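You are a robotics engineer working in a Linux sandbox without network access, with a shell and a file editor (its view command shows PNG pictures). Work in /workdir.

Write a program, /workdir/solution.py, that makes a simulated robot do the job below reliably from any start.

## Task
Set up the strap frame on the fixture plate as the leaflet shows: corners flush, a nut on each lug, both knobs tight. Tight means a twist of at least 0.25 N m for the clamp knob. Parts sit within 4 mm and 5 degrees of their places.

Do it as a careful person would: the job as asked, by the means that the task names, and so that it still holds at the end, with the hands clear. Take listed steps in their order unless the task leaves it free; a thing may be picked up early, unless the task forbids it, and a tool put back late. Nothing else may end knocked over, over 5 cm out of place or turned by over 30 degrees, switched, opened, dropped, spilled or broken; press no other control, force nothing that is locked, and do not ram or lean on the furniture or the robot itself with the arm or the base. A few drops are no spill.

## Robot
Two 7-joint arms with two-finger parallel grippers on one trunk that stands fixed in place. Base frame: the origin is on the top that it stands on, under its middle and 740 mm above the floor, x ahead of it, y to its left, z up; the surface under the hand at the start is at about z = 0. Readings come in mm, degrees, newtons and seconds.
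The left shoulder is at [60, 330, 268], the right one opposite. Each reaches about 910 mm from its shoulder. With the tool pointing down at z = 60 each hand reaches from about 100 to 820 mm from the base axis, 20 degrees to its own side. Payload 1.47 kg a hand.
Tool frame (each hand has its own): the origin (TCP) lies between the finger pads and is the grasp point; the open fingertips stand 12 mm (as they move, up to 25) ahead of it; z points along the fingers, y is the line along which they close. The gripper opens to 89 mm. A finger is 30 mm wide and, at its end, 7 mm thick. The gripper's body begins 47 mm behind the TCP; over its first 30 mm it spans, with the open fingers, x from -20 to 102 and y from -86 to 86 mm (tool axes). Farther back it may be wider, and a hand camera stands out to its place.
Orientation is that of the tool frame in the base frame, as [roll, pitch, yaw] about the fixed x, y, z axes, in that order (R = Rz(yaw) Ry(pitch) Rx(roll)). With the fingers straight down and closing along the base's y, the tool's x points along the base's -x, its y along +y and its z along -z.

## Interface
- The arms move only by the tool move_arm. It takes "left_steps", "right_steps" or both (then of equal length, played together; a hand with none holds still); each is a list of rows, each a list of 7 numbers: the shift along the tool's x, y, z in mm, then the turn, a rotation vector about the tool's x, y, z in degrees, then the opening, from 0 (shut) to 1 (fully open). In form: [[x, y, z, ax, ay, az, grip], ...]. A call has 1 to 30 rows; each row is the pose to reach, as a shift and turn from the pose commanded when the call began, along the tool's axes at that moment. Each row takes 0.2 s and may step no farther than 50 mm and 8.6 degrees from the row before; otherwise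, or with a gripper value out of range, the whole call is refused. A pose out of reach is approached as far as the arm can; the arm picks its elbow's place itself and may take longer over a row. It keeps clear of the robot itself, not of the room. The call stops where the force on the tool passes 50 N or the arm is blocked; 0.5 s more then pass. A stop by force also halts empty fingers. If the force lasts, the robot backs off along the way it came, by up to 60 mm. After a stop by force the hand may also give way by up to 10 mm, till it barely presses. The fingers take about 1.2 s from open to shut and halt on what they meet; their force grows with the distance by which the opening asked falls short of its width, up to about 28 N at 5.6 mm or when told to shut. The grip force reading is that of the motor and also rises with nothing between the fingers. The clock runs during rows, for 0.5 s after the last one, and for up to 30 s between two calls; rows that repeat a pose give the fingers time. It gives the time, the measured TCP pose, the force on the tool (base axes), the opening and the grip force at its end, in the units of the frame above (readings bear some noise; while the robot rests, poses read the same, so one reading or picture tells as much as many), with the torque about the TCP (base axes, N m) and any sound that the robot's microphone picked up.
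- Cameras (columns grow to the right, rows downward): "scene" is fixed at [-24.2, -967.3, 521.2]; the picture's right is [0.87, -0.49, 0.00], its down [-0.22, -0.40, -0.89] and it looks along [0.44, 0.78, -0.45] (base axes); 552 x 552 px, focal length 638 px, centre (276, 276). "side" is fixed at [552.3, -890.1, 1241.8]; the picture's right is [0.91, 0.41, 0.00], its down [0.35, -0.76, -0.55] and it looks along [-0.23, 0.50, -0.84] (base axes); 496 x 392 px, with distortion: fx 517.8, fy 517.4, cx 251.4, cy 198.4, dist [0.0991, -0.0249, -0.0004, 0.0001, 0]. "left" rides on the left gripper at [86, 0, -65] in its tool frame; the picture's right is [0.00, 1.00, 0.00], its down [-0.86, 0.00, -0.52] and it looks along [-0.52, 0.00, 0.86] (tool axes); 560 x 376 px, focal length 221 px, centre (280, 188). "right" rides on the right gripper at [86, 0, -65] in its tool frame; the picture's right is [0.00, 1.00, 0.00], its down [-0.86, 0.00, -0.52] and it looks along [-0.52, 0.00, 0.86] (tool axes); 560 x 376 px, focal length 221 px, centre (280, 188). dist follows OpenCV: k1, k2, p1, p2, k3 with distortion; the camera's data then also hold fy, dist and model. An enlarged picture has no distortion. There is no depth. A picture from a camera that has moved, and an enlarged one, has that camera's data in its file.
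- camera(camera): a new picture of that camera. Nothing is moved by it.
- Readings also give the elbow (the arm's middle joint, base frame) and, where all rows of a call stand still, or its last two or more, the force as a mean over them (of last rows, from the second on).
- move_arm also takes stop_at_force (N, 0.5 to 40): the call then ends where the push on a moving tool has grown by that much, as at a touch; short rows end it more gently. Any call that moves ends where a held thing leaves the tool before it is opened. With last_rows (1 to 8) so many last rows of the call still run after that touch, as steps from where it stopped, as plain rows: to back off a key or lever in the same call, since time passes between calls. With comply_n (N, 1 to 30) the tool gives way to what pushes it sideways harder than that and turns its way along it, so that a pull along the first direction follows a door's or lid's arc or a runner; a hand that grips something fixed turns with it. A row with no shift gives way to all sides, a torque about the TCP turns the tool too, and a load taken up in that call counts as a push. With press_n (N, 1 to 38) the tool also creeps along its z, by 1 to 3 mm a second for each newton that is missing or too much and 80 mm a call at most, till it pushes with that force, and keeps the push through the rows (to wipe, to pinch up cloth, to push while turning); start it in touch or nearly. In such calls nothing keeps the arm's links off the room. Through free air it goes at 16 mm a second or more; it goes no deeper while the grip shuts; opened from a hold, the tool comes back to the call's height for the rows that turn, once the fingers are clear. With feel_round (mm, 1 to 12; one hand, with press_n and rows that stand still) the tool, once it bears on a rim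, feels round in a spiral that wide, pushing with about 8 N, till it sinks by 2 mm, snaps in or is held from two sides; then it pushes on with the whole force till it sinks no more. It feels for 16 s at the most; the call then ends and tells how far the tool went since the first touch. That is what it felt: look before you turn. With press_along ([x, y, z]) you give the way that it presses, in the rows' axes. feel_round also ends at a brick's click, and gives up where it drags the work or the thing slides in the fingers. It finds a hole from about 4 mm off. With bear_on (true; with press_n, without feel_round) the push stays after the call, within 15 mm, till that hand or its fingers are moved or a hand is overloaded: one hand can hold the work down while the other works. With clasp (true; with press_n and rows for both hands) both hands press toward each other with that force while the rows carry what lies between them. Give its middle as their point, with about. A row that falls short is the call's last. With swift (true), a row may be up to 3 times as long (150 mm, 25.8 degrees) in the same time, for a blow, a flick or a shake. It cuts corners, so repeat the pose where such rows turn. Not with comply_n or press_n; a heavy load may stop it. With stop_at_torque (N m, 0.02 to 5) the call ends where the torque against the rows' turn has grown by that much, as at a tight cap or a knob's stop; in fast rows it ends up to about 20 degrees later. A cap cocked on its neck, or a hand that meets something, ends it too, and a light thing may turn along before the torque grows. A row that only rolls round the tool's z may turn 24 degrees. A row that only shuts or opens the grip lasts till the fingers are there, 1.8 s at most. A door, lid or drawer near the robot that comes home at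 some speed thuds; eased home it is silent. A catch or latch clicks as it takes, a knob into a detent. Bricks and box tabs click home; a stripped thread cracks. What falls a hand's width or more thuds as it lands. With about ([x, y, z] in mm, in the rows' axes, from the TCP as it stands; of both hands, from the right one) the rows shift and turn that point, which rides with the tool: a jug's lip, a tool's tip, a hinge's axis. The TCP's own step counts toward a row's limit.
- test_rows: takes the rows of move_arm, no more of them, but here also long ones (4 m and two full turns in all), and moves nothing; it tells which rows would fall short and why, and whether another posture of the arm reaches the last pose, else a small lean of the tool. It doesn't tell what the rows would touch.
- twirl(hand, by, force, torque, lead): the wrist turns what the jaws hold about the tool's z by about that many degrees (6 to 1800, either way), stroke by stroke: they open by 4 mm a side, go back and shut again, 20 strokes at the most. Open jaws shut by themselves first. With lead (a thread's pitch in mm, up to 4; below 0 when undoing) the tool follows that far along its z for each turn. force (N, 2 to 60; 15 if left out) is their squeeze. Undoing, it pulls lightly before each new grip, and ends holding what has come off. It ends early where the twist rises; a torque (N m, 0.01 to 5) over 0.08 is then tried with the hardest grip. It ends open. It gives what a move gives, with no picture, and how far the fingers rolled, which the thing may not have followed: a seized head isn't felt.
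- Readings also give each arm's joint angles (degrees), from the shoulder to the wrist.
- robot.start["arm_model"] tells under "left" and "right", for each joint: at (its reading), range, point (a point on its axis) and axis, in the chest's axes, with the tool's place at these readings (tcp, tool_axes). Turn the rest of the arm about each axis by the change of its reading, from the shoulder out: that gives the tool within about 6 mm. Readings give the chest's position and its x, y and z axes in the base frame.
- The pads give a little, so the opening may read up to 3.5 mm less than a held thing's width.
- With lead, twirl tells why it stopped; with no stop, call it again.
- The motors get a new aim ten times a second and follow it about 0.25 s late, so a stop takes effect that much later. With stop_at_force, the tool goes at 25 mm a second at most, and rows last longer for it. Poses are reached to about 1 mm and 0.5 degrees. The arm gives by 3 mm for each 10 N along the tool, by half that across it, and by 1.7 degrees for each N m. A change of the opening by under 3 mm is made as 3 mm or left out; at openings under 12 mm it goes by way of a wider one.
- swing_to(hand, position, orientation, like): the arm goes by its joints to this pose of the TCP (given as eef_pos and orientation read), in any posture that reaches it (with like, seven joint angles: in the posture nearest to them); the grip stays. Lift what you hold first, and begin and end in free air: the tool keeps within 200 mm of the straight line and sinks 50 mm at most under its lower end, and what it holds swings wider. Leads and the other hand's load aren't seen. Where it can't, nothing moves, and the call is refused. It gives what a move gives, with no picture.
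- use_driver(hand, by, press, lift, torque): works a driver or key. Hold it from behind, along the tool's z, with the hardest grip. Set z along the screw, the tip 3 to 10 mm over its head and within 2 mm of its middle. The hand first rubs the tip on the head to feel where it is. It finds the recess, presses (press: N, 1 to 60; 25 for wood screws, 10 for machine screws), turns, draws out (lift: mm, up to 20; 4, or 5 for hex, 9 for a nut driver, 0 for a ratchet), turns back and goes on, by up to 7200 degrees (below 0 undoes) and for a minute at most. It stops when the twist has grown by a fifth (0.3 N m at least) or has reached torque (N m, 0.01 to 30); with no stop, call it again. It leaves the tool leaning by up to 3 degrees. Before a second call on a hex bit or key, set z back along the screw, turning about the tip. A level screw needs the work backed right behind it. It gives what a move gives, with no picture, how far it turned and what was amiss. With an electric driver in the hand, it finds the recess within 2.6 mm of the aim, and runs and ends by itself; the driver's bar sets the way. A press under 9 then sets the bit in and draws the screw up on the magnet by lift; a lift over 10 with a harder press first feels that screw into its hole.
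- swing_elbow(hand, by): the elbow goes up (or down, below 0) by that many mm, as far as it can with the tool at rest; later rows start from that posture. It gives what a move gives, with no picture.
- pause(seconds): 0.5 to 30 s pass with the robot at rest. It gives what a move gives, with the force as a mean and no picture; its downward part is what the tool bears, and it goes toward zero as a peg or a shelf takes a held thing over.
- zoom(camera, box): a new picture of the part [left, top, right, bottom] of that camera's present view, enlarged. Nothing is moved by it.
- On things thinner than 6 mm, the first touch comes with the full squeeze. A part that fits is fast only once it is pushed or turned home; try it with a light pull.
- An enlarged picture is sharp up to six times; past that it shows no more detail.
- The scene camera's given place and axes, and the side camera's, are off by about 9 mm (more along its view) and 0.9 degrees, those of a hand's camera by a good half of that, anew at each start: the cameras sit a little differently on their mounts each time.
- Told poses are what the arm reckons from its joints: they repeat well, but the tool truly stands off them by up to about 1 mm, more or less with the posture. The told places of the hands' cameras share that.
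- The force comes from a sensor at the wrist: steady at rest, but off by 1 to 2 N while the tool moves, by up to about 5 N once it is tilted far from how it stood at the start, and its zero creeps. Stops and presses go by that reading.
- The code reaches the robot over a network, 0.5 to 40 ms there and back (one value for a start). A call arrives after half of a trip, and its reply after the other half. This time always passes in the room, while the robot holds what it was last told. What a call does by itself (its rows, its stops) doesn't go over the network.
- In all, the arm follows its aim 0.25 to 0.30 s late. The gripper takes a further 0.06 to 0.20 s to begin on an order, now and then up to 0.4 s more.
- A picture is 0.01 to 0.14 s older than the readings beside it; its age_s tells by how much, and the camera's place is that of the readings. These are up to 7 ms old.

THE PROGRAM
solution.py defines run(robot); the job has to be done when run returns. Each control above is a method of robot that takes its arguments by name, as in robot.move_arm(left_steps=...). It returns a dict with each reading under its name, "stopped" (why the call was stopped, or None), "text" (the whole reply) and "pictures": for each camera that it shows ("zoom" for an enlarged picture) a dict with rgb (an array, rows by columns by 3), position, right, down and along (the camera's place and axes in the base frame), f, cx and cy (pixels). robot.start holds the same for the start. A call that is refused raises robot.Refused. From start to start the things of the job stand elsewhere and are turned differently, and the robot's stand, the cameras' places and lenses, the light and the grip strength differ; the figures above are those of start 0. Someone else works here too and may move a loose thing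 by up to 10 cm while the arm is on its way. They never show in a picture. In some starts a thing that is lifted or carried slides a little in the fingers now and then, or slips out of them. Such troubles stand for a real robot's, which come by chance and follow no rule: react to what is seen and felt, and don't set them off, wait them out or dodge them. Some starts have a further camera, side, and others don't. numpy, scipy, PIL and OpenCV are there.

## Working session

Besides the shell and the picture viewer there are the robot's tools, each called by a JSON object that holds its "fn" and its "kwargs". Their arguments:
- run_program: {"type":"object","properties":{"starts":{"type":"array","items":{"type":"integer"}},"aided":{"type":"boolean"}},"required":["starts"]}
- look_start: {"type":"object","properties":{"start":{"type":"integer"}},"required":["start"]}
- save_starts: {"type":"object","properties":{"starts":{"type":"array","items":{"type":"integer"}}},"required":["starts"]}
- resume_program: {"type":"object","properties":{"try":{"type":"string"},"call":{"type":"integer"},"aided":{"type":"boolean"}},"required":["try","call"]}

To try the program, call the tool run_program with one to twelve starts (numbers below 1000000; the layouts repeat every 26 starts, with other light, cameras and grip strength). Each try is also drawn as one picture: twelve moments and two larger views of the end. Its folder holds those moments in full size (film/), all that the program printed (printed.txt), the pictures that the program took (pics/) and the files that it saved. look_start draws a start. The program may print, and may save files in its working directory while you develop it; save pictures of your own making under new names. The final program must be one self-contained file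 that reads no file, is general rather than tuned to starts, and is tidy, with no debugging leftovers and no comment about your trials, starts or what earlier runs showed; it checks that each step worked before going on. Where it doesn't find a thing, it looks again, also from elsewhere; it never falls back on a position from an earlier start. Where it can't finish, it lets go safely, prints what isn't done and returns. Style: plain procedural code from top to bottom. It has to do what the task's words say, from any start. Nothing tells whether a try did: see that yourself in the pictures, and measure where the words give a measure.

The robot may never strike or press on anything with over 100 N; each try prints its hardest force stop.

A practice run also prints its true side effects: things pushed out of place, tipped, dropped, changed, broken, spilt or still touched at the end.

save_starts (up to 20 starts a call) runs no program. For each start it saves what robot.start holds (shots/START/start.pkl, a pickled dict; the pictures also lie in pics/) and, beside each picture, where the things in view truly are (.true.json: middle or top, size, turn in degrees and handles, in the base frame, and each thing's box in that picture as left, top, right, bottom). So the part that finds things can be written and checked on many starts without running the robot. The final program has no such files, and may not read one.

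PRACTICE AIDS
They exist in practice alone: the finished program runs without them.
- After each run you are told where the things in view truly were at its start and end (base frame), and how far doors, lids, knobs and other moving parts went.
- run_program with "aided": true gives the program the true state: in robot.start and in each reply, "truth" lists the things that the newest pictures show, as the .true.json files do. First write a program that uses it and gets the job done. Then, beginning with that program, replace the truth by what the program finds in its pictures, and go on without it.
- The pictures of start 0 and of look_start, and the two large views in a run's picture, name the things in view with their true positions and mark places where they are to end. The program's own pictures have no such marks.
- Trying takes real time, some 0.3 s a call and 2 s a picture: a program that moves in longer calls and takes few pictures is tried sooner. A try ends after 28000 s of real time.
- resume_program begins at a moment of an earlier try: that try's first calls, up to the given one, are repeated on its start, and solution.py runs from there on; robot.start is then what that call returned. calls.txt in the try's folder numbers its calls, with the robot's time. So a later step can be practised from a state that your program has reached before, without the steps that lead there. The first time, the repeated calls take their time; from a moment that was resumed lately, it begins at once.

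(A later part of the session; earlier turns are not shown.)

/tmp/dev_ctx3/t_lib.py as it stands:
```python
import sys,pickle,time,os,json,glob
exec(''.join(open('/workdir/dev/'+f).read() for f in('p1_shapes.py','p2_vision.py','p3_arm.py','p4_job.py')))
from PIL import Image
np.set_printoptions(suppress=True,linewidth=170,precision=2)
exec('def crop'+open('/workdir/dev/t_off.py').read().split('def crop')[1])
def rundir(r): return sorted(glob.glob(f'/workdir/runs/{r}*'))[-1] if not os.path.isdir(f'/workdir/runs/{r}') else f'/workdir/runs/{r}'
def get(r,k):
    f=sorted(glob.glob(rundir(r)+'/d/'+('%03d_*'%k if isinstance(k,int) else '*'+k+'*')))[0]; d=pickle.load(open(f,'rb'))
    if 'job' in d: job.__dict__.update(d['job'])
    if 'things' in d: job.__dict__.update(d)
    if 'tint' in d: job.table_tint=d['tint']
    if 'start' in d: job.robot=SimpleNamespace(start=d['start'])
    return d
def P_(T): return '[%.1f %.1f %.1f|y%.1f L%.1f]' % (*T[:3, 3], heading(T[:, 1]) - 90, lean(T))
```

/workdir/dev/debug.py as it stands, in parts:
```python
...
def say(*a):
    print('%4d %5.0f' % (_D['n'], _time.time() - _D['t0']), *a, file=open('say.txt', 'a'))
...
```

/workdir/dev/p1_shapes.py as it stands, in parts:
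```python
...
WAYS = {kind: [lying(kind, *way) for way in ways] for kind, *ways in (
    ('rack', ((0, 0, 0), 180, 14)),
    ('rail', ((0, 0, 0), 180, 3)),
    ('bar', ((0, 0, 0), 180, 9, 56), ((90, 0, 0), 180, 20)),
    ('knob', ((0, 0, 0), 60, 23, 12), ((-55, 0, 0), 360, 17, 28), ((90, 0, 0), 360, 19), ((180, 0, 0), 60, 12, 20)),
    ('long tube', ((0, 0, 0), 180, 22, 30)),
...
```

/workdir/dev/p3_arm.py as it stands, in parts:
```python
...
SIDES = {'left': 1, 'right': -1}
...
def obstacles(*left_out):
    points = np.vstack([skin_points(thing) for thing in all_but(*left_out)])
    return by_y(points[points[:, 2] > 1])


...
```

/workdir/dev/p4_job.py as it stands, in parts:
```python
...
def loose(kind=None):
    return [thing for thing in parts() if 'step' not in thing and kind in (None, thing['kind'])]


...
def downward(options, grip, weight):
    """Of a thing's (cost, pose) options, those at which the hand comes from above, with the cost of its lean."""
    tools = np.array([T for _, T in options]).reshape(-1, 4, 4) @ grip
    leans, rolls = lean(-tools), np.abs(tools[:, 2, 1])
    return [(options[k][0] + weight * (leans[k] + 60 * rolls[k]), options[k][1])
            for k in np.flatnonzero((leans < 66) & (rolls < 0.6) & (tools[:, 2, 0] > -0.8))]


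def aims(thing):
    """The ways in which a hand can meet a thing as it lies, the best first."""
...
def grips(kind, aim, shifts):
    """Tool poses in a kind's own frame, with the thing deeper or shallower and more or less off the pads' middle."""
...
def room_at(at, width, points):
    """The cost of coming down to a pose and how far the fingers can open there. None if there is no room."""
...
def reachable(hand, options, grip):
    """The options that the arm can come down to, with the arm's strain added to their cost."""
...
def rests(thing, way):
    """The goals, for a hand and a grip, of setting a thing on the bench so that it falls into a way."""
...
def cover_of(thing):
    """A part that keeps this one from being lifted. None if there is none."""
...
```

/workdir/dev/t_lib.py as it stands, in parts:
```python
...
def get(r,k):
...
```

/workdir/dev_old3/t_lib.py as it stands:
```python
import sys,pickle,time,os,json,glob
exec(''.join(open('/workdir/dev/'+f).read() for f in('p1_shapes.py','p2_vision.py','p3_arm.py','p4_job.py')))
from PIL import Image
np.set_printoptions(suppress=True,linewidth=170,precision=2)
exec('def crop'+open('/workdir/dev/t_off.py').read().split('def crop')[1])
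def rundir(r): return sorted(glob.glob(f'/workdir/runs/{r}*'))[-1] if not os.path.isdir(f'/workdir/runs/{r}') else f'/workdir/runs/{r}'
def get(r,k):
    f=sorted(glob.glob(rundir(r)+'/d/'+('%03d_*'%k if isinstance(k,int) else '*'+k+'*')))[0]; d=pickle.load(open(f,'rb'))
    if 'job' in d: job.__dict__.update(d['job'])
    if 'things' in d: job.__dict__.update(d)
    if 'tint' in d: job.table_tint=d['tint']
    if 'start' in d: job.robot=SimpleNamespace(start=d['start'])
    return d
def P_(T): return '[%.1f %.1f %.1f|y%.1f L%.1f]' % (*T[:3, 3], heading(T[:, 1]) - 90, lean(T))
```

View /workdir/runs/026_start82/film.png

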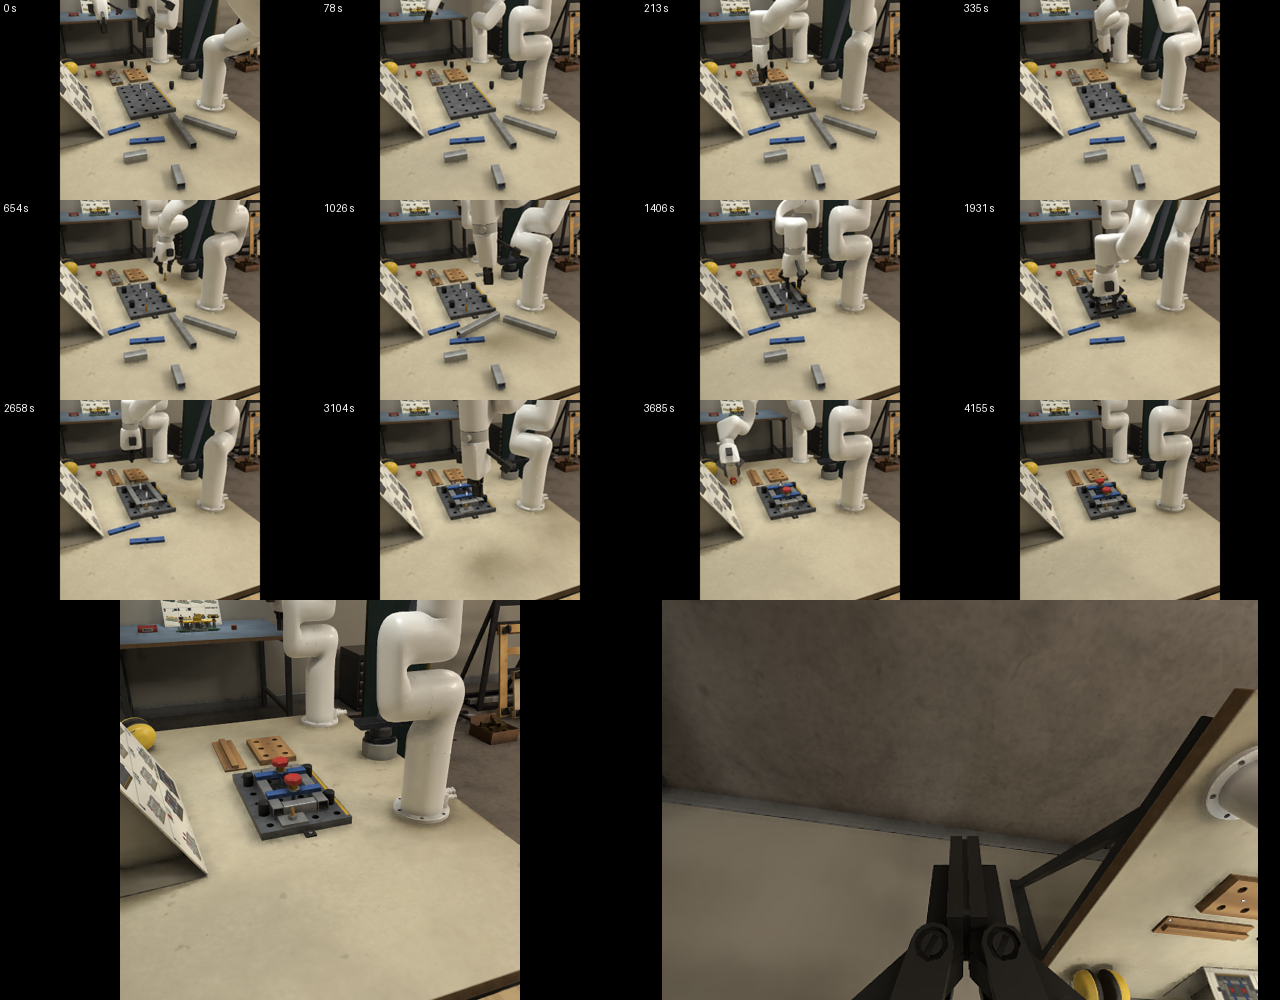

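```bash
cd /workdir && cat > dev/ev2.sh <<'E'
#!/bin/bash
grep -E "ASIDE|DROP |TROUBLE|NO ROUTE|REFUSED|test_rows|find |stock|Trace|Error" /workdir/runs/$1/say.txt | awk '{$2="";print}' | sed 's/\.[0-9]\([] |]\)/\1/g' | grep -v "NEW$" | grep -v "has slipped\|ASIDE" | grep -vE "find [0-9]+ [0-9]v r(5.|6.|7.|8.|10.|145) NEW [a-z ]+ 0\.[0-9]+ [^;]*;$" | cut -c1-${2:-220}
E
chmod +x dev/ev2.sh; for r in 82 85 89; do echo == $r; dev/ev2.sh 026_start$r 260 | head -52; done
```

```text
== 82
101  stock 3 rack 0.94 [289 -119 0|y-179 L0]; rail 0.50 [409 -136 0|y0 L0]; bar 0.98 [410 483 0|y-192 L0]; bar 0.91 [470 384 0|y8 L0]; knob 0.88 [486 -192 0|y30 L0]; knob 0.87 [503 -338 0|y25 L0]; long tube 0.82 [272 470 0|y-91 L0]; long tube 0.55 [166 491 0|y
258  DROP locating pin [230 -40 114|y-199 L6] plate xy [ -99 -220 96]
290  find 52 4v r195 NEW locating pin 0.71 [194 -39 11|y-111 L80];
346  NO ROUTE low right [354 305 87|y-119 L0]
534  DROP locating pin [310 30 114|y-227 L0] plate xy [ -20 -149 96]
566  find 88 4v r195 NEW locating pin 0.76 [341 -15 11|y-42 L80];
810  DROP long tube [323 436 108|y-157 L0] plate xy [ -6 256. 91]
842  find 141 4v r275 NEW long tube 0.77 [335 408 0|y23 L0];
917  DROP long tube [294 238 128|y-256 L24] plate xy [-36 57 110]
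948  find 159 4v r275 NEW long tube 0.81 [335 325 17|y-261 L0]; stop pin 0.80 [542 107 12|y-268 L90]; GONE stop pin[405 105 5|y0 L0] SHIFTED long tube 0.63 [375 188 18|y87 L0];
1183  DROP short tube [439 504 105|y-178 L0] plate xy [109. 323 87]
1215  find 213 4v r210 NEW short tube 0.85 [446 434 0|y-195 L0];
1283  DROP short tube [325 148 122|y-172 L0] plate xy [ -5 -31 105]
1314  find 231 4v r210 NEW short tube 0.70 [322 155 31|y9 L22];
1440  DROP lug [383 -57 90|y-101 L0] plate xy [ 53 -237 72]
1472  find 258 4v r205 NEW lug 0.76 [379 -75 0|y-191 L0];
1551  find 264 4v r205 NEW lug 0.89 [145 -86 0|y-180 L0];
1644  DROP lug [249 -30 91|y-230 L0] plate xy [ -81 -210 73]
1676  find 288 4v r205 NEW lug 0.87 [215 -5 0|y50 L0]; SHIFTED short tube 0.63 [331 85 18|y0 L0];
1773  DROP nut [313 -30 92|y-262 L0] plate xy [ -16 -210 75]
1805  find 317 4v r181 NEW nut 0.60 [327 -22 8|y-151 L90];
1878  find 323 4v r181 NEW nut 0.87 [189 108 0|y31 L0];
2014  find 344 4v r181 NEW nut 0.64 [516 -25 8|y-90 L90];
2145  DROP nut [310 -14 92|y-245 L0] plate xy [ -20 -194 75]
2177  find 359 4v r181 NEW nut 0.88 [331 -24 0|y-6 L0];
2304  DROP bar [325 356 99|y-154 L0] plate xy [ -5 176 81]
2336  find 380 4v r233 NEW bar 0.95 [315 394 -0|y35 L0];
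2405  DROP bar [325 172 116|y-175 L0] plate xy [-5 -8 98]
2437  find 397 4v r233 NEW bar 0.91 [339 182 42|y-165 L0];
2540  DROP washer [340 67 107|y-129 L0] plate xy [ 9 -112 89]
2581  find 415 4v r184 NEW washer 0.91 [328 -18 0|y0 L0];
2658  DROP washer [325 29 91|y-106 L0] plate xy [ -5 -150 73]
2690  find 432 4v r184 NEW washer 0.84 [356 -37 0|y2 L0];
2804  DROP knob [340 38 114|y-131 L0] plate xy [ 9 -141 96]
2842  find 450 4v r193 NEW knob 0.64 [362 -77 31|y-175 L10];
3027  DROP knob [325 34 108|y-125 L0] plate xy [ -5 -145 90]
3066  find 486 4v r193 NEW knob 0.81 [267 -42 42|y-154 L0];
== 85
105  stock 3 rack 0.94 [290 -318 0|y-180 L0]; rail 0.53 [410 -335 0|y0 L0]; bar 0.95 [517 10 0|y69 L0]; bar 0.79 [488 146 0|y3 L0]; knob 0.91 [500 -437 0|y22 L0]; knob 0.81 [529 -148 0|y35 L0]; long tube 0.81 [234 173 0|y9 L0]; long tube 0.66 [168 340 -0|y-264
141  TROUBLE the stop pin is not where it was
171  find 19 4v r193 NEW stop pin 0.71 [102 -502 12|y44 L90];
297  NO ROUTE low right [245 -74 79|y-240 L54]
339  NO ROUTE low left [361 102 86|y-210 L24]
371  DROP locating pin [310 -191 113|y-158 L6] plate xy [ -20 -171 95]
403  find 71 4v r195 NEW locating pin 0.67 [312 -197 6|y-58 L71];
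472  NO ROUTE low right [326 -155 83|y-30 L54]
501  DROP long tube [332 74 128|y-128 L0] plate xy [ 1 93 109]
541  find 89 4v r275 NEW long tube 0.79 [288 90 18|y-92 L0];
633  test_rows left hand would fall short: row 2, 3, 4 (row 2: the arm would meet the robot's body; short by 9 mm and 0 degrees; no clear posture reaches the last pose from here)
633  TROUBLE the left arm does not reach there
670  TROUBLE the left arm does not reach there
722  NO ROUTE low right [281 35 112|y-90 L42]
724  REFUSED swing_to it found no way there; nothing moved
725  REFUSED swing_to it found no way there; nothing moved
725  NO ROUTE right [281 53 150|y-90 L42]
725  TROUBLE the right arm does not reach there
725  NO ROUTE low right [162 162 64|y-150 L42]
726  REFUSED swing_to it found no way there; nothing moved
727  REFUSED swing_to it found no way there; nothing moved
727  NO ROUTE right [190 178 150|y-150 L42]
727  TROUBLE the right arm does not reach there
727  NO ROUTE low right [142 87 64|y-240 L42]
777  DROP long tube [190 21 109|y-114 L0] plate xy [-141. 40 91]
809  find 121 4v r275 NEW long tube 0.77 [190 34 8|y-113 L7];
919  DROP short tube [325 102 107|y-176 L0] plate xy [ -5 122. 89]
951  find 140 4v r210 NEW short tube 0.81 [361 213 0|y-212 L0];
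1021  DROP short tube [206 -45 105|y-190 L0] plate xy [-124 -26 87]
1052  find 158 4v r210 NEW short tube 0.57 [192 -33 0|y-182 L0];
1161  find 176 4v r205 NEW lug 0.77 [411 -313 15|y0 L0];
1203  DROP lug [383 76 96|y-94 L0] plate xy [52 96 78]
1242  find 182 4v r205 NEW lug 0.77 [401 37 46|y-21 L12];
1351  DROP lug [373 -273 90|y-97 L0] plate xy [ 42 -253 72]
1383  find 200 4v r205 NEW lug 0.77 [381 -280 8|y-188 L17];
1532  DROP nut [369 91 101|y-122 L0] plate xy [ 38 110 83]
1573  find 226 4v r181 NEW nut 0.88 [379 72 43|y-242 L0];
1707  DROP nut [310 -190 101|y-127 L0] plate xy [ -20 -171 83]
1739  find 247 4v r181 NEW nut 0.85 [326 -216 0|y36 L0];
1848  DROP bar [441 16 99|y-213 L0] plate xy [110 36 81]
1880  find 267 4v r233 NEW bar 0.92 [505 14 0|y-207 L0]; long tube 0.73 [395 -18 19|y77 L1]; stop pin 0.65 [566 -1 12|y89 L89]; GONE stop pin[406 55 6|y-0 L0] GONE stop pin[256 55 6|y-0 L0] GONE stop pin[255 -94 6|y-0 L0] GONE long tube[381 -19 18|y89 L0] GONE
1909  find 268 4v r240 NEW long tube 0.56 [297 -53 31|y-115 L89]; stop pin 0.69 [171 -114 12|y-174 L90]; short tube 0.60 [388 90 51|y19 L18]; GONE short tube[331 71 18|y-0 L0]
2007  stock 269 rack 0.94 [290 -318 0|y-180 L0]; rail 0.53 [410 -335 0|y0 L0]; bar 0.92 [506 15 0|y-207 L0]; bar 0.90 [489 147 0|y3 L0]; knob 0.89 [500 -437 0|y22 L0]; knob 0.87 [530 -148 0|y35 L0]; long tube 0.84 [294 -10 18|y78 L0]; long tube 0.57 [396 -18 1
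2297  TROUBLE there is no way to grip the short tube
2326  find 315 4v r210 NEW short tube 0.59 [393 73 32|y-162 L87]; lug 0.43 [384 228 -0|y-147 L0]; GONE locating pin[386 224 0|y32 L0] GONE lug[356 105 18|y-0 L0]
2449  stock 317 rack 0.94 [290 -318 0|y-180 L0]; rail 0.53 [410 -335 0|y0 L0]; bar 0.95 [400 445 0|y30 L0]; bar 0.89 [506 15 0|y-207 L0]; knob 0.87 [530 -148 0|y35 L0]; knob 0.86 [500 -437 0|y22 L0]; long tube 0.79 [134 60 0|y90 L0]; long tube 0.71 [491 345 0|
2704  test_rows right hand would fall short: row 1, 2, 3, 4, 5, 6, 7, 8, 9 (row 1: joint 1 at its end (1 is at the shoulder); short by 6 mm and 1 degrees; another posture of the arm reaches the last pose)
2704  NO ROUTE low right [421 59 85|y-165 L42]
2710  REFUSED swing_to it found no way there; nothing moved
2867  NO ROUTE low right [248 -80 85|y-60 L42]
2978  stock 400 rack 0.94 [290 -318 0|y-180 L0]; rail 0.53 [410 -335 0|y0 L0]; bar 0.97 [401 445 0|y30 L0]; bar 0.96 [511 100 0|y89 L0]; knob 0.90 [500 -437 0|y22 L0]; knob 0.80 [529 -149 0|y35 L0]; long tube 0.74 [134 60 0|y-270 L0]; long tube 0.72 [491 345 0
3076  stock 401 rack 0.94 [290 -318 0|y-180 L0]; rail 0.53 [410 -335 0|y0 L0]; bar 0.95 [511 101 0|y-270 L0]; bar 0.87 [401 444 0|y30 L0]; knob 0.89 [500 -437 0|y22 L0]; knob 0.86 [530 -148 0|y35 L0]; long tube 0.74 [491 345 0|y0 L0]; long tube 0.74 [135 60 0|
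== 89
105  stock 3 rack 0.93 [290 -220 0|y-180 L0]; rail 0.49 [410 -230 0|y0 L0]; bar 0.98 [596 411 0|y-255 L0]; bar 0.98 [477 303 0|y44 L0]; knob 0.90 [497 -24 0|y15 L0]; knob 0.84 [501 -208 0|y60 L0]; long tube 0.85 [169 141 0|y80 L0]; long tube 0.68 [368 410 0|y8
201  stock 4 rack 0.93 [290 -220 0|y-180 L0]; rail 0.49 [410 -230 0|y0 L0]; bar 0.97 [477 303 0|y44 L0]; bar 0.97 [596 411 0|y-255 L0]; knob 0.87 [496 -23 0|y16 L0]; knob 0.85 [501 -208 0|y60 L0]; long tube 0.83 [169 141 -0|y-99 L0]; long tube 0.59 [368 410 0|
244  TROUBLE the stop pin is not where it was
274  find 20 4v r193 NEW stop pin 0.84 [687 -251 12|y-212 L90];
445  DROP locating pin [340 195 114|y-212 L0] plate xy [ 9 116 96]
477  find 60 4v r195 NEW locating pin 0.77 [321 176 29|y-16 L80];
583  DROP locating pin [309 -74 114|y-138 L0] plate xy [ -21 -153 96]
615  find 78 4v r195 NEW locating pin 0.64 [290 -95 11|y-207 L80];
839  DROP long tube [243 75 109|y-100 L0] plate xy [-88 -4 91]
870  find 113 4v r275 NEW long tube 0.73 [201 88 -0|y-265 L0];
989  DROP long tube [301 253 128|y-236 L0] plate xy [-29 173 109]
1020  find 139 4v r275 NEW long tube 0.66 [340 282 10|y-213 L7];
1130  DROP short tube [355 227 106|y-198 L12] plate xy [ 23 148 88]
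1200  find 159 4v r240 NEW short tube 0.36 [388 287 0|y77 L0];
1342  TROUBLE the long tube does not go into its place
1411  TROUBLE the long tube does not go into its place
1452  find 215 4v r240 NEW SHIFTED locating pin 0.63 [355 204 1|y-0 L0];
1494  TROUBLE there is no way to grip the short tube
1523  find 234 4v r210 NEW short tube 0.72 [383 242 25|y-6 L89];
1581  TROUBLE there is no way to grip the short tube
1610  find 240 4v r210 NEW short tube 0.77 [383 242 25|y-5 L89];
1668  TROUBLE there is no way to grip the short tube
1697  find 246 4v r210 NEW short tube 0.71 [383 242 27|y0 L87];
1755  TROUBLE there is no way to grip the short tube
1784  find 252 4v r210 NEW short tube 0.73 [383 242 27|y0 L87];
1842  TROUBLE there is no way to grip the short tube
1871  find 258 4v r210 NEW short tube 0.71 [383 242 27|y0 L87];
1929  TROUBLE there is no way to grip the short tube
1958  find 264 4v r210 NEW short tube 0.70 [383 242 27|y0 L87];
2016  TROUBLE there is no way to grip the short tube
2045  find 270 4v r210 NEW short tube 0.72 [383 242 27|y0 L87];
2103  TROUBLE there is no way to grip the short tube
2132  find 276 4v r210 NEW short tube 0.73 [383 242 27|y0 L87];
2190  TROUBLE there is no way to grip the short tube
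2219  find 282 4v r210 NEW short tube 0.70 [383 242 27|y0 L87];
2277  TROUBLE there is no way to grip the short tube
2306  find 288 4v r210 NEW short tube 0.70 [383 242 27|y0 L87];
2364  TROUBLE there is no way to grip the short tube
2393  find 294 4v r210 NEW short tube 0.72 [383 242 27|y0 L87];
2451  TROUBLE there is no way to grip the short tube
2480  find 300 4v r210 NEW short tube 0.69 [383 242 27|y0 L87];
2538  TROUBLE there is no way to grip the short tube
```

```bash
cd /workdir && grep -n "plan \|ASIDE" runs/026_start89/say.txt | tail -32 | head -12 | cut -c1-200; grep -n "plan \|ASIDE" runs/026_start79/say.txt | tail -4 | cut -c1-200; ls runs/026_start89/d | tail -8; cat /tmp/v.py
```

```text
1508:1668  2999 ASIDE short tube [383.3 242.2 27.0|y0.8 L87.8]
1509:1668  3000 plan short tube [383.3 242.2 27.0|y0.8 L87.8] 1s None 245
1534:1726  3079 ASIDE short tube [383.1 242.1 27.0|y0.7 L87.8]
1547:1755  3114 ASIDE short tube [383.1 242.3 27.0|y0.8 L87.8]
1548:1755  3115 plan short tube [383.1 242.3 27.0|y0.8 L87.8] 1s None 251
1573:1813  3191 ASIDE short tube [383.0 241.9 27.0|y0.7 L87.8]
1586:1842  3225 ASIDE short tube [383.1 242.4 27.0|y0.8 L87.8]
1587:1842  3226 plan short tube [383.1 242.4 27.0|y0.8 L87.8] 1s None 257
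1612:1900  3306 ASIDE short tube [383.0 242.2 27.0|y0.7 L87.8]
1625:1929  3339 ASIDE short tube [383.2 242.2 27.0|y0.7 L87.8]
1626:1929  3340 plan short tube [383.2 242.2 27.0|y0.7 L87.8] 1s None 263
1651:1987  3418 ASIDE short tube [383.1 242.1 27.0|y0.7 L87.8]
2946:3705  5556 plan lug [309.7 -148.3 4.0|y-188.6 L8.1] 3s None 481
2982:3792  5679 plan lug [309.5 -148.3 4.0|y-188.6 L8.1] 3s None 486
2983:3792  5679 ASIDE lug [309.5 -148.3 4.0|y-188.6 L8.1]
2984:3792  5683 plan lug [309.5 -148.3 4.0|y-188.6 L8.1] 3s None 487
298_step.pkl
299_noplan.pkl
300_take.pkl
301_take.pkl
302_step.pkl
303_take.pkl
304_step.pkl
305_noplan.pkl
exec(open('/workdir/dev/t_lib.py').read())
r,k=sys.argv[1].split(':'); get(r,'stock'); d=get(r,int(k)); V=d['views']
c=np.array(eval(sys.argv[2]),float); rad=float(sys.argv[3]); tiles=[]
for v in V[:6]:
    uv=pixels(v,c); s=v['f']*rad/norm(v['eye'][:3,3]-c)
    im=Image.fromarray(v['rgb']).crop((int(uv[0]-s),int(uv[1]-s),int(uv[0]+s),int(uv[1]+s))).resize((400,400),Image.LANCZOS); tiles.append(np.array(im))
Image.fromarray(np.hstack(tiles)).save('/workdir/m1.png')
```

```bash
cd /workdir && OMP_NUM_THREADS=1 python /tmp/v.py 026_start89:303 "(370,235,25)" 70 && cp m1.png m2.png && OMP_NUM_THREADS=1 python /tmp/v.py 026_start79:485 "(309,-148,5)" 70; python -c "
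from PIL import Image; import numpy as np
a,b=[np.array(Image.open(f'/workdir/m{k}.png')) for k in (2,1)]; Image.fromarray(np.vstack([a,b])).save('/workdir/m1.png')"
cat > /tmp/g2.py <<'E'
exec(open('/workdir/dev/t_lib.py').read())
get('026_start89','stock'); get('026_start89',305)
th=[t for t in loose('short tube') if abs(t['pose'][0,3]-383)<5][0]; print(th['pose'].round(2), cover_of(th))
A=aims(th); print(len(A),[(a.width,round(a.cost,1),len(a.picks)) for a in A[:12]])
pts=obstacles(th)
for a in A[:6]:
    v=list(grips('short tube',a,(0,5,-5))); print(len(v),[room_at(T@g,a.width,pts) for _,g in v[:3] for _,T in a.picks], [len(reachable(h,a.picks,v[0][1])) for h in SIDES],[len(downward(rests(th,WAYS['short tube'][0])(h,a.grip),a.grip,1/30)) for h in SIDES])
E
OMP_NUM_THREADS=1 python /tmp/g2.py
```

```text
[[ -0.09  -0.    -1.   383.17]
 [ -0.92   0.38   0.08 242.3 ]
 [  0.38   0.92  -0.04  27.02]
 [  0.     0.     0.     1.  ]] None
282 [(25, np.float64(3.0), 1), (25, np.float64(3.0), 1), (25, np.float64(3.0), 1), (25, np.float64(3.0), 1), (25, np.float64(3.0), 1), (25, np.float64(3.0), 1), (25, np.float64(3.0), 1), (25, np.float64(3.0), 1), (25, np.float64(3.0), 1), (25, np.float64(3.0), 1), (25, np.float64(3.0), 1), (25, np.float64(3.0), 1)]
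6 [(np.float64(0.33506886901708827), 39), (np.float64(0.41304116759607956), 39), (np.float64(0.20136643280974872), 39)] [1, 1] [0, 0]
6 [(np.float64(0.35361698593054836), 39), (np.float64(0.21201029412889666), 39), (np.float64(0.43747252021905786), 39)] [1, 1] [0, 0]
6 [(np.float64(0.3350688690170807), 39), (np.float64(0.413041167596078), 39), (np.float64(0.2013664328097487), 39)] [1, 1] [0, 0]
6 [(np.float64(0.3536169859305531), 39), (np.float64(0.21201029412889666), 39), (np.float64(0.43747252021905936), 39)] [1, 1] [0, 0]
6 [(np.float64(0.23792731558872282), 39), (np.float64(0.1848103231379963), 39), (np.float64(0.2386567001550563), 39)] [1, 1] [0, 0]
6 [(np.float64(0.23792731558872265), 39), (np.float64(0.23865670015505663), 39), (np.float64(0.18481032313799628), 39)] [1, 1] [0, 0]
```

View /workdir/m1.png

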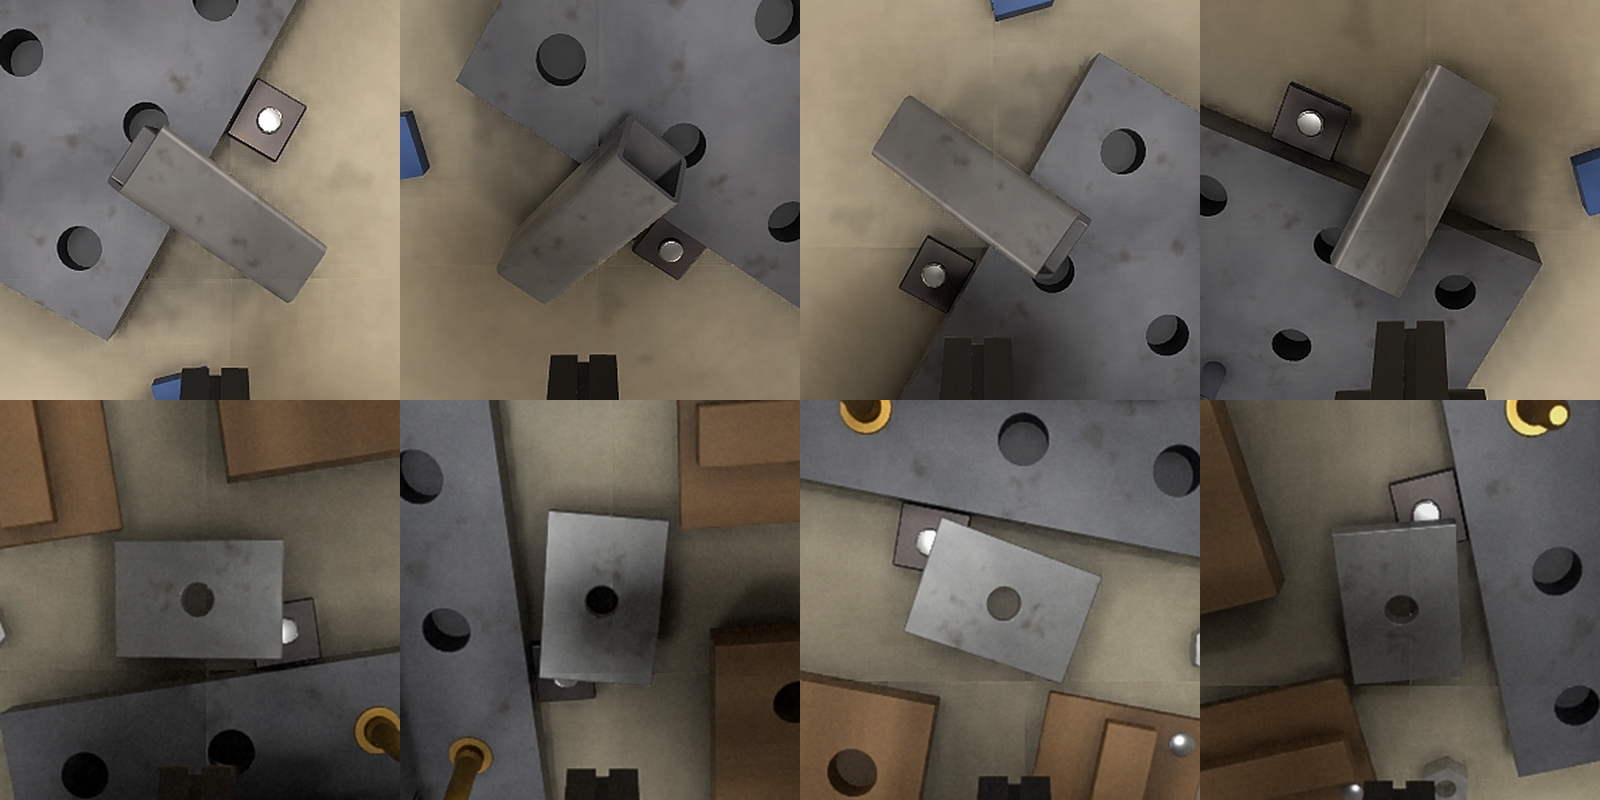

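```bash
cd /workdir; wc -l dev/p*.py; cat dev/p1_shapes.py
```

```text
  246 dev/p1_shapes.py
  364 dev/p2_vision.py
  120 dev/p2b_search.py
  120 dev/p2c_find.py
  399 dev/p3_arm.py
  754 dev/p4_job.py
 2003 total
"""Sets up the strap frame on the fixture plate, in the order of the leaflet.

Lengths are in mm and angles in degrees. A pose is a 4 x 4 matrix. A thing is a dict with its
kind and its pose; a kind's own origin lies under its middle, with z up as it is fitted.
"""
from functools import partial
from itertools import combinations
from types import SimpleNamespace

import cv2
import numpy as np
from numpy.linalg import inv, norm
from scipy.ndimage import binary_closing, binary_dilation, binary_opening, distance_transform_edt, maximum_filter1d
from scipy.optimize import least_squares
from scipy.sparse.csgraph import dijkstra
from scipy.spatial import ConvexHull, cKDTree
from scipy.spatial.transform import Rotation

job = SimpleNamespace()


class Trouble(Exception):
    """A step did not work."""


class Hopeless(Exception):
    """The job cannot be finished."""


# ---------------------------------------------------------------- poses

def turn(rotvec):
    return Rotation.from_rotvec(rotvec, degrees=True).as_matrix()


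def rotvec_of(axes):
    return Rotation.from_matrix(axes).as_rotvec(degrees=True)


def pose(place=(0, 0, 0), axes=np.eye(3)):
    T = np.eye(4)
    T[:3, :3], T[:3, 3] = axes, place
    return T


def flat(x, y, z=0, yaw=0):
    return pose((x, y, z), turn((0, 0, yaw)))


def raised(T, height):
    return flat(0, 0, height) @ T


def apply(T, points):
    return np.asarray(points) @ T[:3, :3].T + T[:3, 3]


def backed(T, distance):
    """A tool's pose moved up, square to the line on which the fingers close."""
    way = (0, 0, 1) - T[2, 1] * T[:3, 1]
    return pose(distance * way / norm(way)) @ T


def apart(A, B):
    """The distance and the angle between two poses."""
    return norm(A[:3, 3] - B[:3, 3]), norm(rotvec_of(A[:3, :3] @ B[:3, :3].T))


def heading(direction):
    return np.degrees(np.arctan2(direction[1], direction[0]))


def lean(T):
    """The angle between a pose's z and the vertical."""
    return np.degrees(np.arccos(np.clip(T[..., 2, 2], -1, 1)))


def hand_axes(yaw, tilt):
    """Fingers down, the camera on the side opposite to yaw and lifted by tilt."""
    return turn((0, 0, yaw)) @ turn((0, tilt, 0)) @ np.diag((-1.0, 1.0, -1.0))


# ---------------------------------------------------------------- shapes

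def box(xs, ys, zs):
    return np.array([(x, y, z) for x in xs for y in ys for z in zs], float)


def lathe(*profile, sides=40, at=(0, 0)):
    angles = np.arange(sides) * 2 * np.pi / sides
    return np.array([(at[0] + r * np.cos(a), at[1] + r * np.sin(a), z) for r, z in profile for a in angles])


def star_grip():
    angles = np.radians([lobe + off for lobe in range(0, 360, 60) for off in (-12, -6, 0, 6, 12)])
    radii = 18.3 + 1.7 * np.cos(6 * angles)
    return np.array([((r - inset) * np.cos(a), (r - inset) * np.sin(a), z)
                     for inset, z in ((0, 14.3), (0, 24.3), (3, 27.3)) for a, r in zip(angles, radii)])


def planes_of(piece):
    return np.unique(ConvexHull(piece).equations.round(5), axis=0)


def skin_of(piece, step):
    """Points spread over the surface of a convex piece."""
    points = []
    for a, b, c in piece[ConvexHull(piece).simplices]:
        n = int(max(norm(b - a), norm(c - a), norm(c - b)) / step) + 1
        u, v = np.nonzero(np.add.outer(np.arange(n + 1), np.arange(n + 1)) <= n)
        points.append(a + np.outer(u, b - a) / n + np.outer(v, c - a) / n)
    points = np.vstack(points)
    return points[np.unique(np.rint(points / step * 1.5), axis=0, return_index=True)[1]]


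def by_y(points):
    return np.asfortranarray(points[points[:, 1].argsort()])


def shape(pieces, rims=(), step=1.5, skin=3.0):
    """A model made of convex pieces, with its edges sampled; a hole's rim is its corners and the way it faces."""
    lines = [(a, b, facing, facing) for rim, facing in rims for a, b in zip(rim, np.roll(rim, 1, axis=0))]
    for piece in pieces:
        hull = ConvexHull(piece)
        for face, neighbours in enumerate(hull.neighbors):
            for corner, other in enumerate(neighbours):
                n1, n2 = hull.equations[face, :3], hull.equations[other, :3]
                if other > face and n1 @ n2 < 0.9999:
                    lines.append((*piece[np.delete(hull.simplices[face], corner)], n1, n2))
    edges = []
    for a, b, n1, n2 in lines:
        n = max(1, round(norm(b - a) / step))
        edges += [(a + (b - a) * (k + 0.5) / n, (b - a) / n, n1, n2) for k in range(n)]
    point, along, n1, n2 = np.array(edges, float).transpose(1, 0, 2)
    corners, bend = np.vstack(pieces), (n1 * n2).sum(1)
    middle = (corners.min(0) + corners.max(0)) / 2
    return dict(pieces=pieces, hulls=[planes_of(piece) for piece in pieces], corners=corners, middle=middle,
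                radius=norm(corners - middle, axis=1).max(), bounds=(corners.min(0), corners.max(0)),
                skin=np.vstack([skin_of(piece, skin) for piece in pieces] + [point[bend < 0.82]]),
                point=point, along=along, n1=n1, n2=n2,
                crease=np.where(bend > 0.99999, 1.0, np.where(bend < 0.82, 0.5, 0.0)))


def hole(at, z, radius, facing=1):
    return lathe((radius * 1.008, z), sides=24, at=at), (0, 0, facing)


def drilled(piece, radius, step=1.5):
    return shape([piece], [hole((0, 0), piece[:, 2].max(), radius), hole((0, 0), 0, radius, -1)], step)


def square_tube(length):
    arc = np.radians((0, 30, 60, 90))
    piece = np.array([(x, side * (10 + 2.5 * np.cos(a)), 12.5 + up * (10 + 2.5 * np.sin(a)))
                      for x in (-length / 2, length / 2) for side in (-1, 1) for up in (-1, 1) for a in arc])
    return shape([piece], [(box((end * length / 2,), (-10.5, 10.5), (2, 23))[[0, 1, 3, 2]], (end, 0, 0))
                           for end in (-1, 1)])


PLATE_TOP, STUD_TOP, PIN_TOP = 18, 50, 34
HOLES = [(x, y) for x in (-75, -25, 25, 75) for y in (-125, -75, -25, 25, 75, 125)]
STUDS = [(0, 50), (0, -50)]
PINS = [(25, 125), (-25, -125)]

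SHAPES = {
    'plate': shape([box((-100, 100), (-150, 150), (-PLATE_TOP, 0))], [hole(at, 0, 8) for at in HOLES], 3, 4),
    'plate fittings': shape([lathe((4.9, 0), (4.9, 48.5), (3.4, STUD_TOP), sides=16, at=at) for at in STUDS]
                            + [box((-12, 12), (side * 150, side * 172), (-PLATE_TOP, -8)) for side in (-1, 1)]
                            + [box((-98, -91), (-140, 140), (0, 0.3))]),
    'rack': shape([box((-52, 52), (-85, 85), (0, 15))],
                  [hole((x, y), 15, 8.4) for x in (-28, 28) for y in (-56, 0, 56)], 3),
    'rail': shape([box((-29, 29), (-109, 109), (0, 4)), box((-9, 9), (-102, 102), (4, 15))], step=3),
    'leaflet': shape([np.vstack([box((0, 4), (-214, 214), (2,)), box((139, 143), (-214, 214), (271,))])], (), 8, 12),
    'wall': shape([box((470, 500), (-900, 900), (0, 600))], (), 300, 30),
    'column': shape([lathe((64, 0), (64, 12), sides=24), lathe((50, 12), (50, 190), sides=24),
                     lathe((62, 190), (62, 330), sides=24), box((-100, -40), (-35, 35), (0, 70))], (), 20, 8),
    'stand': shape([lathe((52, 0), (52, 135), sides=24), lathe((30, 135), (30, 400), sides=12)], (), 20, 8),
    'clutter': shape([box((-7, 7), (-7, 7), (-120, 0))], (), 20, 7),
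    'stop pin': shape([lathe((5.7, 0), (7.7, 1.8), (7.7, 11)),
                       lathe((11.7, 11), (12.5, 12), (12.5, 39.1), (10.5, 42))]),
    'locating pin': shape([lathe((5.7, 0), (7.85, 2), (7.85, 14.2)), lathe((5.2, 14.2), (5.2, 18), (4, 20)),
                           lathe((4, 18), (4, 42.7), (2, 48))], step=1),
    'long tube': square_tube(208),
    'short tube': square_tube(72),
    'lug': drilled(box((-29, 29), (-20, 20), (0, 6)), 5.7),
    'nut': drilled(lathe((9.82, 0), (9.82, 9), sides=6), 4.2, 1),
    'bar': drilled(box((-62, 62), (-11, 11), (0, 10)), 5.6, 2),
    'washer': drilled(lathe((13.4, 0), (14, 0.6), (14, 4.4), (13.4, 5)), 6.2, 1),
    'knob': shape([star_grip(), lathe((9.4, 0), (9.4, 14.3))]),
}


def lying(kind, rotvec, period, level, slack=0):
    """A way to lie on a level top. After the period's turn it looks the same, at the level's height it is
    looked for, and let go within the slack's angle of it, it falls into it."""
    axes, model = turn(rotvec), SHAPES[kind]
    place = -axes @ model['middle']
    place[2] = -(model['corners'] @ axes[2]).min()
    return SimpleNamespace(pose=pose(place, axes), period=period, level=level, slack=slack)


COLOURS = {'rack': 'wood', 'rail': 'any', 'bar': 'blue', 'knob': 'red', 'stop pin': 'black', 'locating pin': 'brass'}

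# For each kind, in the order in which they are looked for: the ways that it can lie, the fitted way first.
WAYS = {kind: [lying(kind, *way) for way in ways] for kind, *ways in (
    ('rack', ((0, 0, 0), 180, 14)),
    ('rail', ((0, 0, 0), 180, 3)),
    ('bar', ((0, 0, 0), 180, 9, 56), ((90, 0, 0), 180, 20)),
    ('knob', ((0, 0, 0), 60, 23, 12), ((-55, 0, 0), 360, 17, 28), ((90, 0, 0), 360, 19), ((180, 0, 0), 60, 12, 20)),
    ('long tube', ((0, 0, 0), 180, 22, 30)),
    ('stop pin', ((0, 0, 0), 1, 36, 5), ((0, 90, 0), 360, 13, 25), ((180, 0, 0), 1, 27, 12)),
    ('locating pin', ((0, 0, 0), 1, 11, 8), ((0, 99.7, 0), 360, 6, 40)),
    ('lug', ((0, 0, 0), 180, 5, 60)),
    ('short tube', ((0, 0, 0), 180, 22, 30), ((0, 90, 0), 90, 68)),
    ('washer', ((0, 0, 0), 1, 4, 60), ((90, 0, 0), 180, 18)),
    ('nut', ((0, 0, 0), 60, 8, 56), ((90, 0, 0), 180, 9)))}

# The leaflet's steps: the kind and its place on the plate.
PLAN = ([('stop pin', flat(x, y, -12)) for x in (75, -75) for y in (75, -75)]
        + [('locating pin', flat(x, y, -14)) for x, y in PINS]
        + [('long tube', flat(x, 0, 0, 90)) for x in (50, -50)]
        + [('short tube', flat(0, y)) for y in (91.2, -91.2)]
        + [('lug', flat(x, y)) for x, y in PINS]
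        + [('nut', flat(x, y, 6)) for x, y in PINS]
        + [('bar', flat(x, y, 25)) for x, y in STUDS]
        + [('washer', flat(x, y, 35)) for x, y in STUDS]
        + [('knob', flat(x, y, 40)) for x, y in STUDS])


def finger_reach(width):
    """How far the fingertips stand ahead of the TCP; they swing on an arc."""
    return np.sqrt(52.6 ** 2 - ((width - 20) / 2) ** 2) - 27.3


def finger_boxes(inner, outer):
    """Both fingers as (low, high) corners in the tool's frame, for all openings from inner to outer."""
    tip, back = finger_reach(np.clip(20, inner, outer)), min(finger_reach(inner), finger_reach(outer))
    sections = ((15, 7, back - 41, tip), (9, 14, back - 41, tip - 7.7), (14, 24, back - 54, tip - 41),
                (13, 43, -75, back - 54))
    return [np.sort([(-half, side * inner / 2, low), (half, side * (outer / 2 + thick), high)], axis=0)
            for half, thick, low, high in sections for side in (-1, 1)]


BODY_BOXES = [np.array(corners, float) for corners in (
    ((-25, -50, -75), (25, 50, -47)), ((-54, -50, -150), (40, 50, -72)), ((20, -24, -115), (103, 24, -47)),
    ((-46, -46, -290), (46, 46, -150)))]
```

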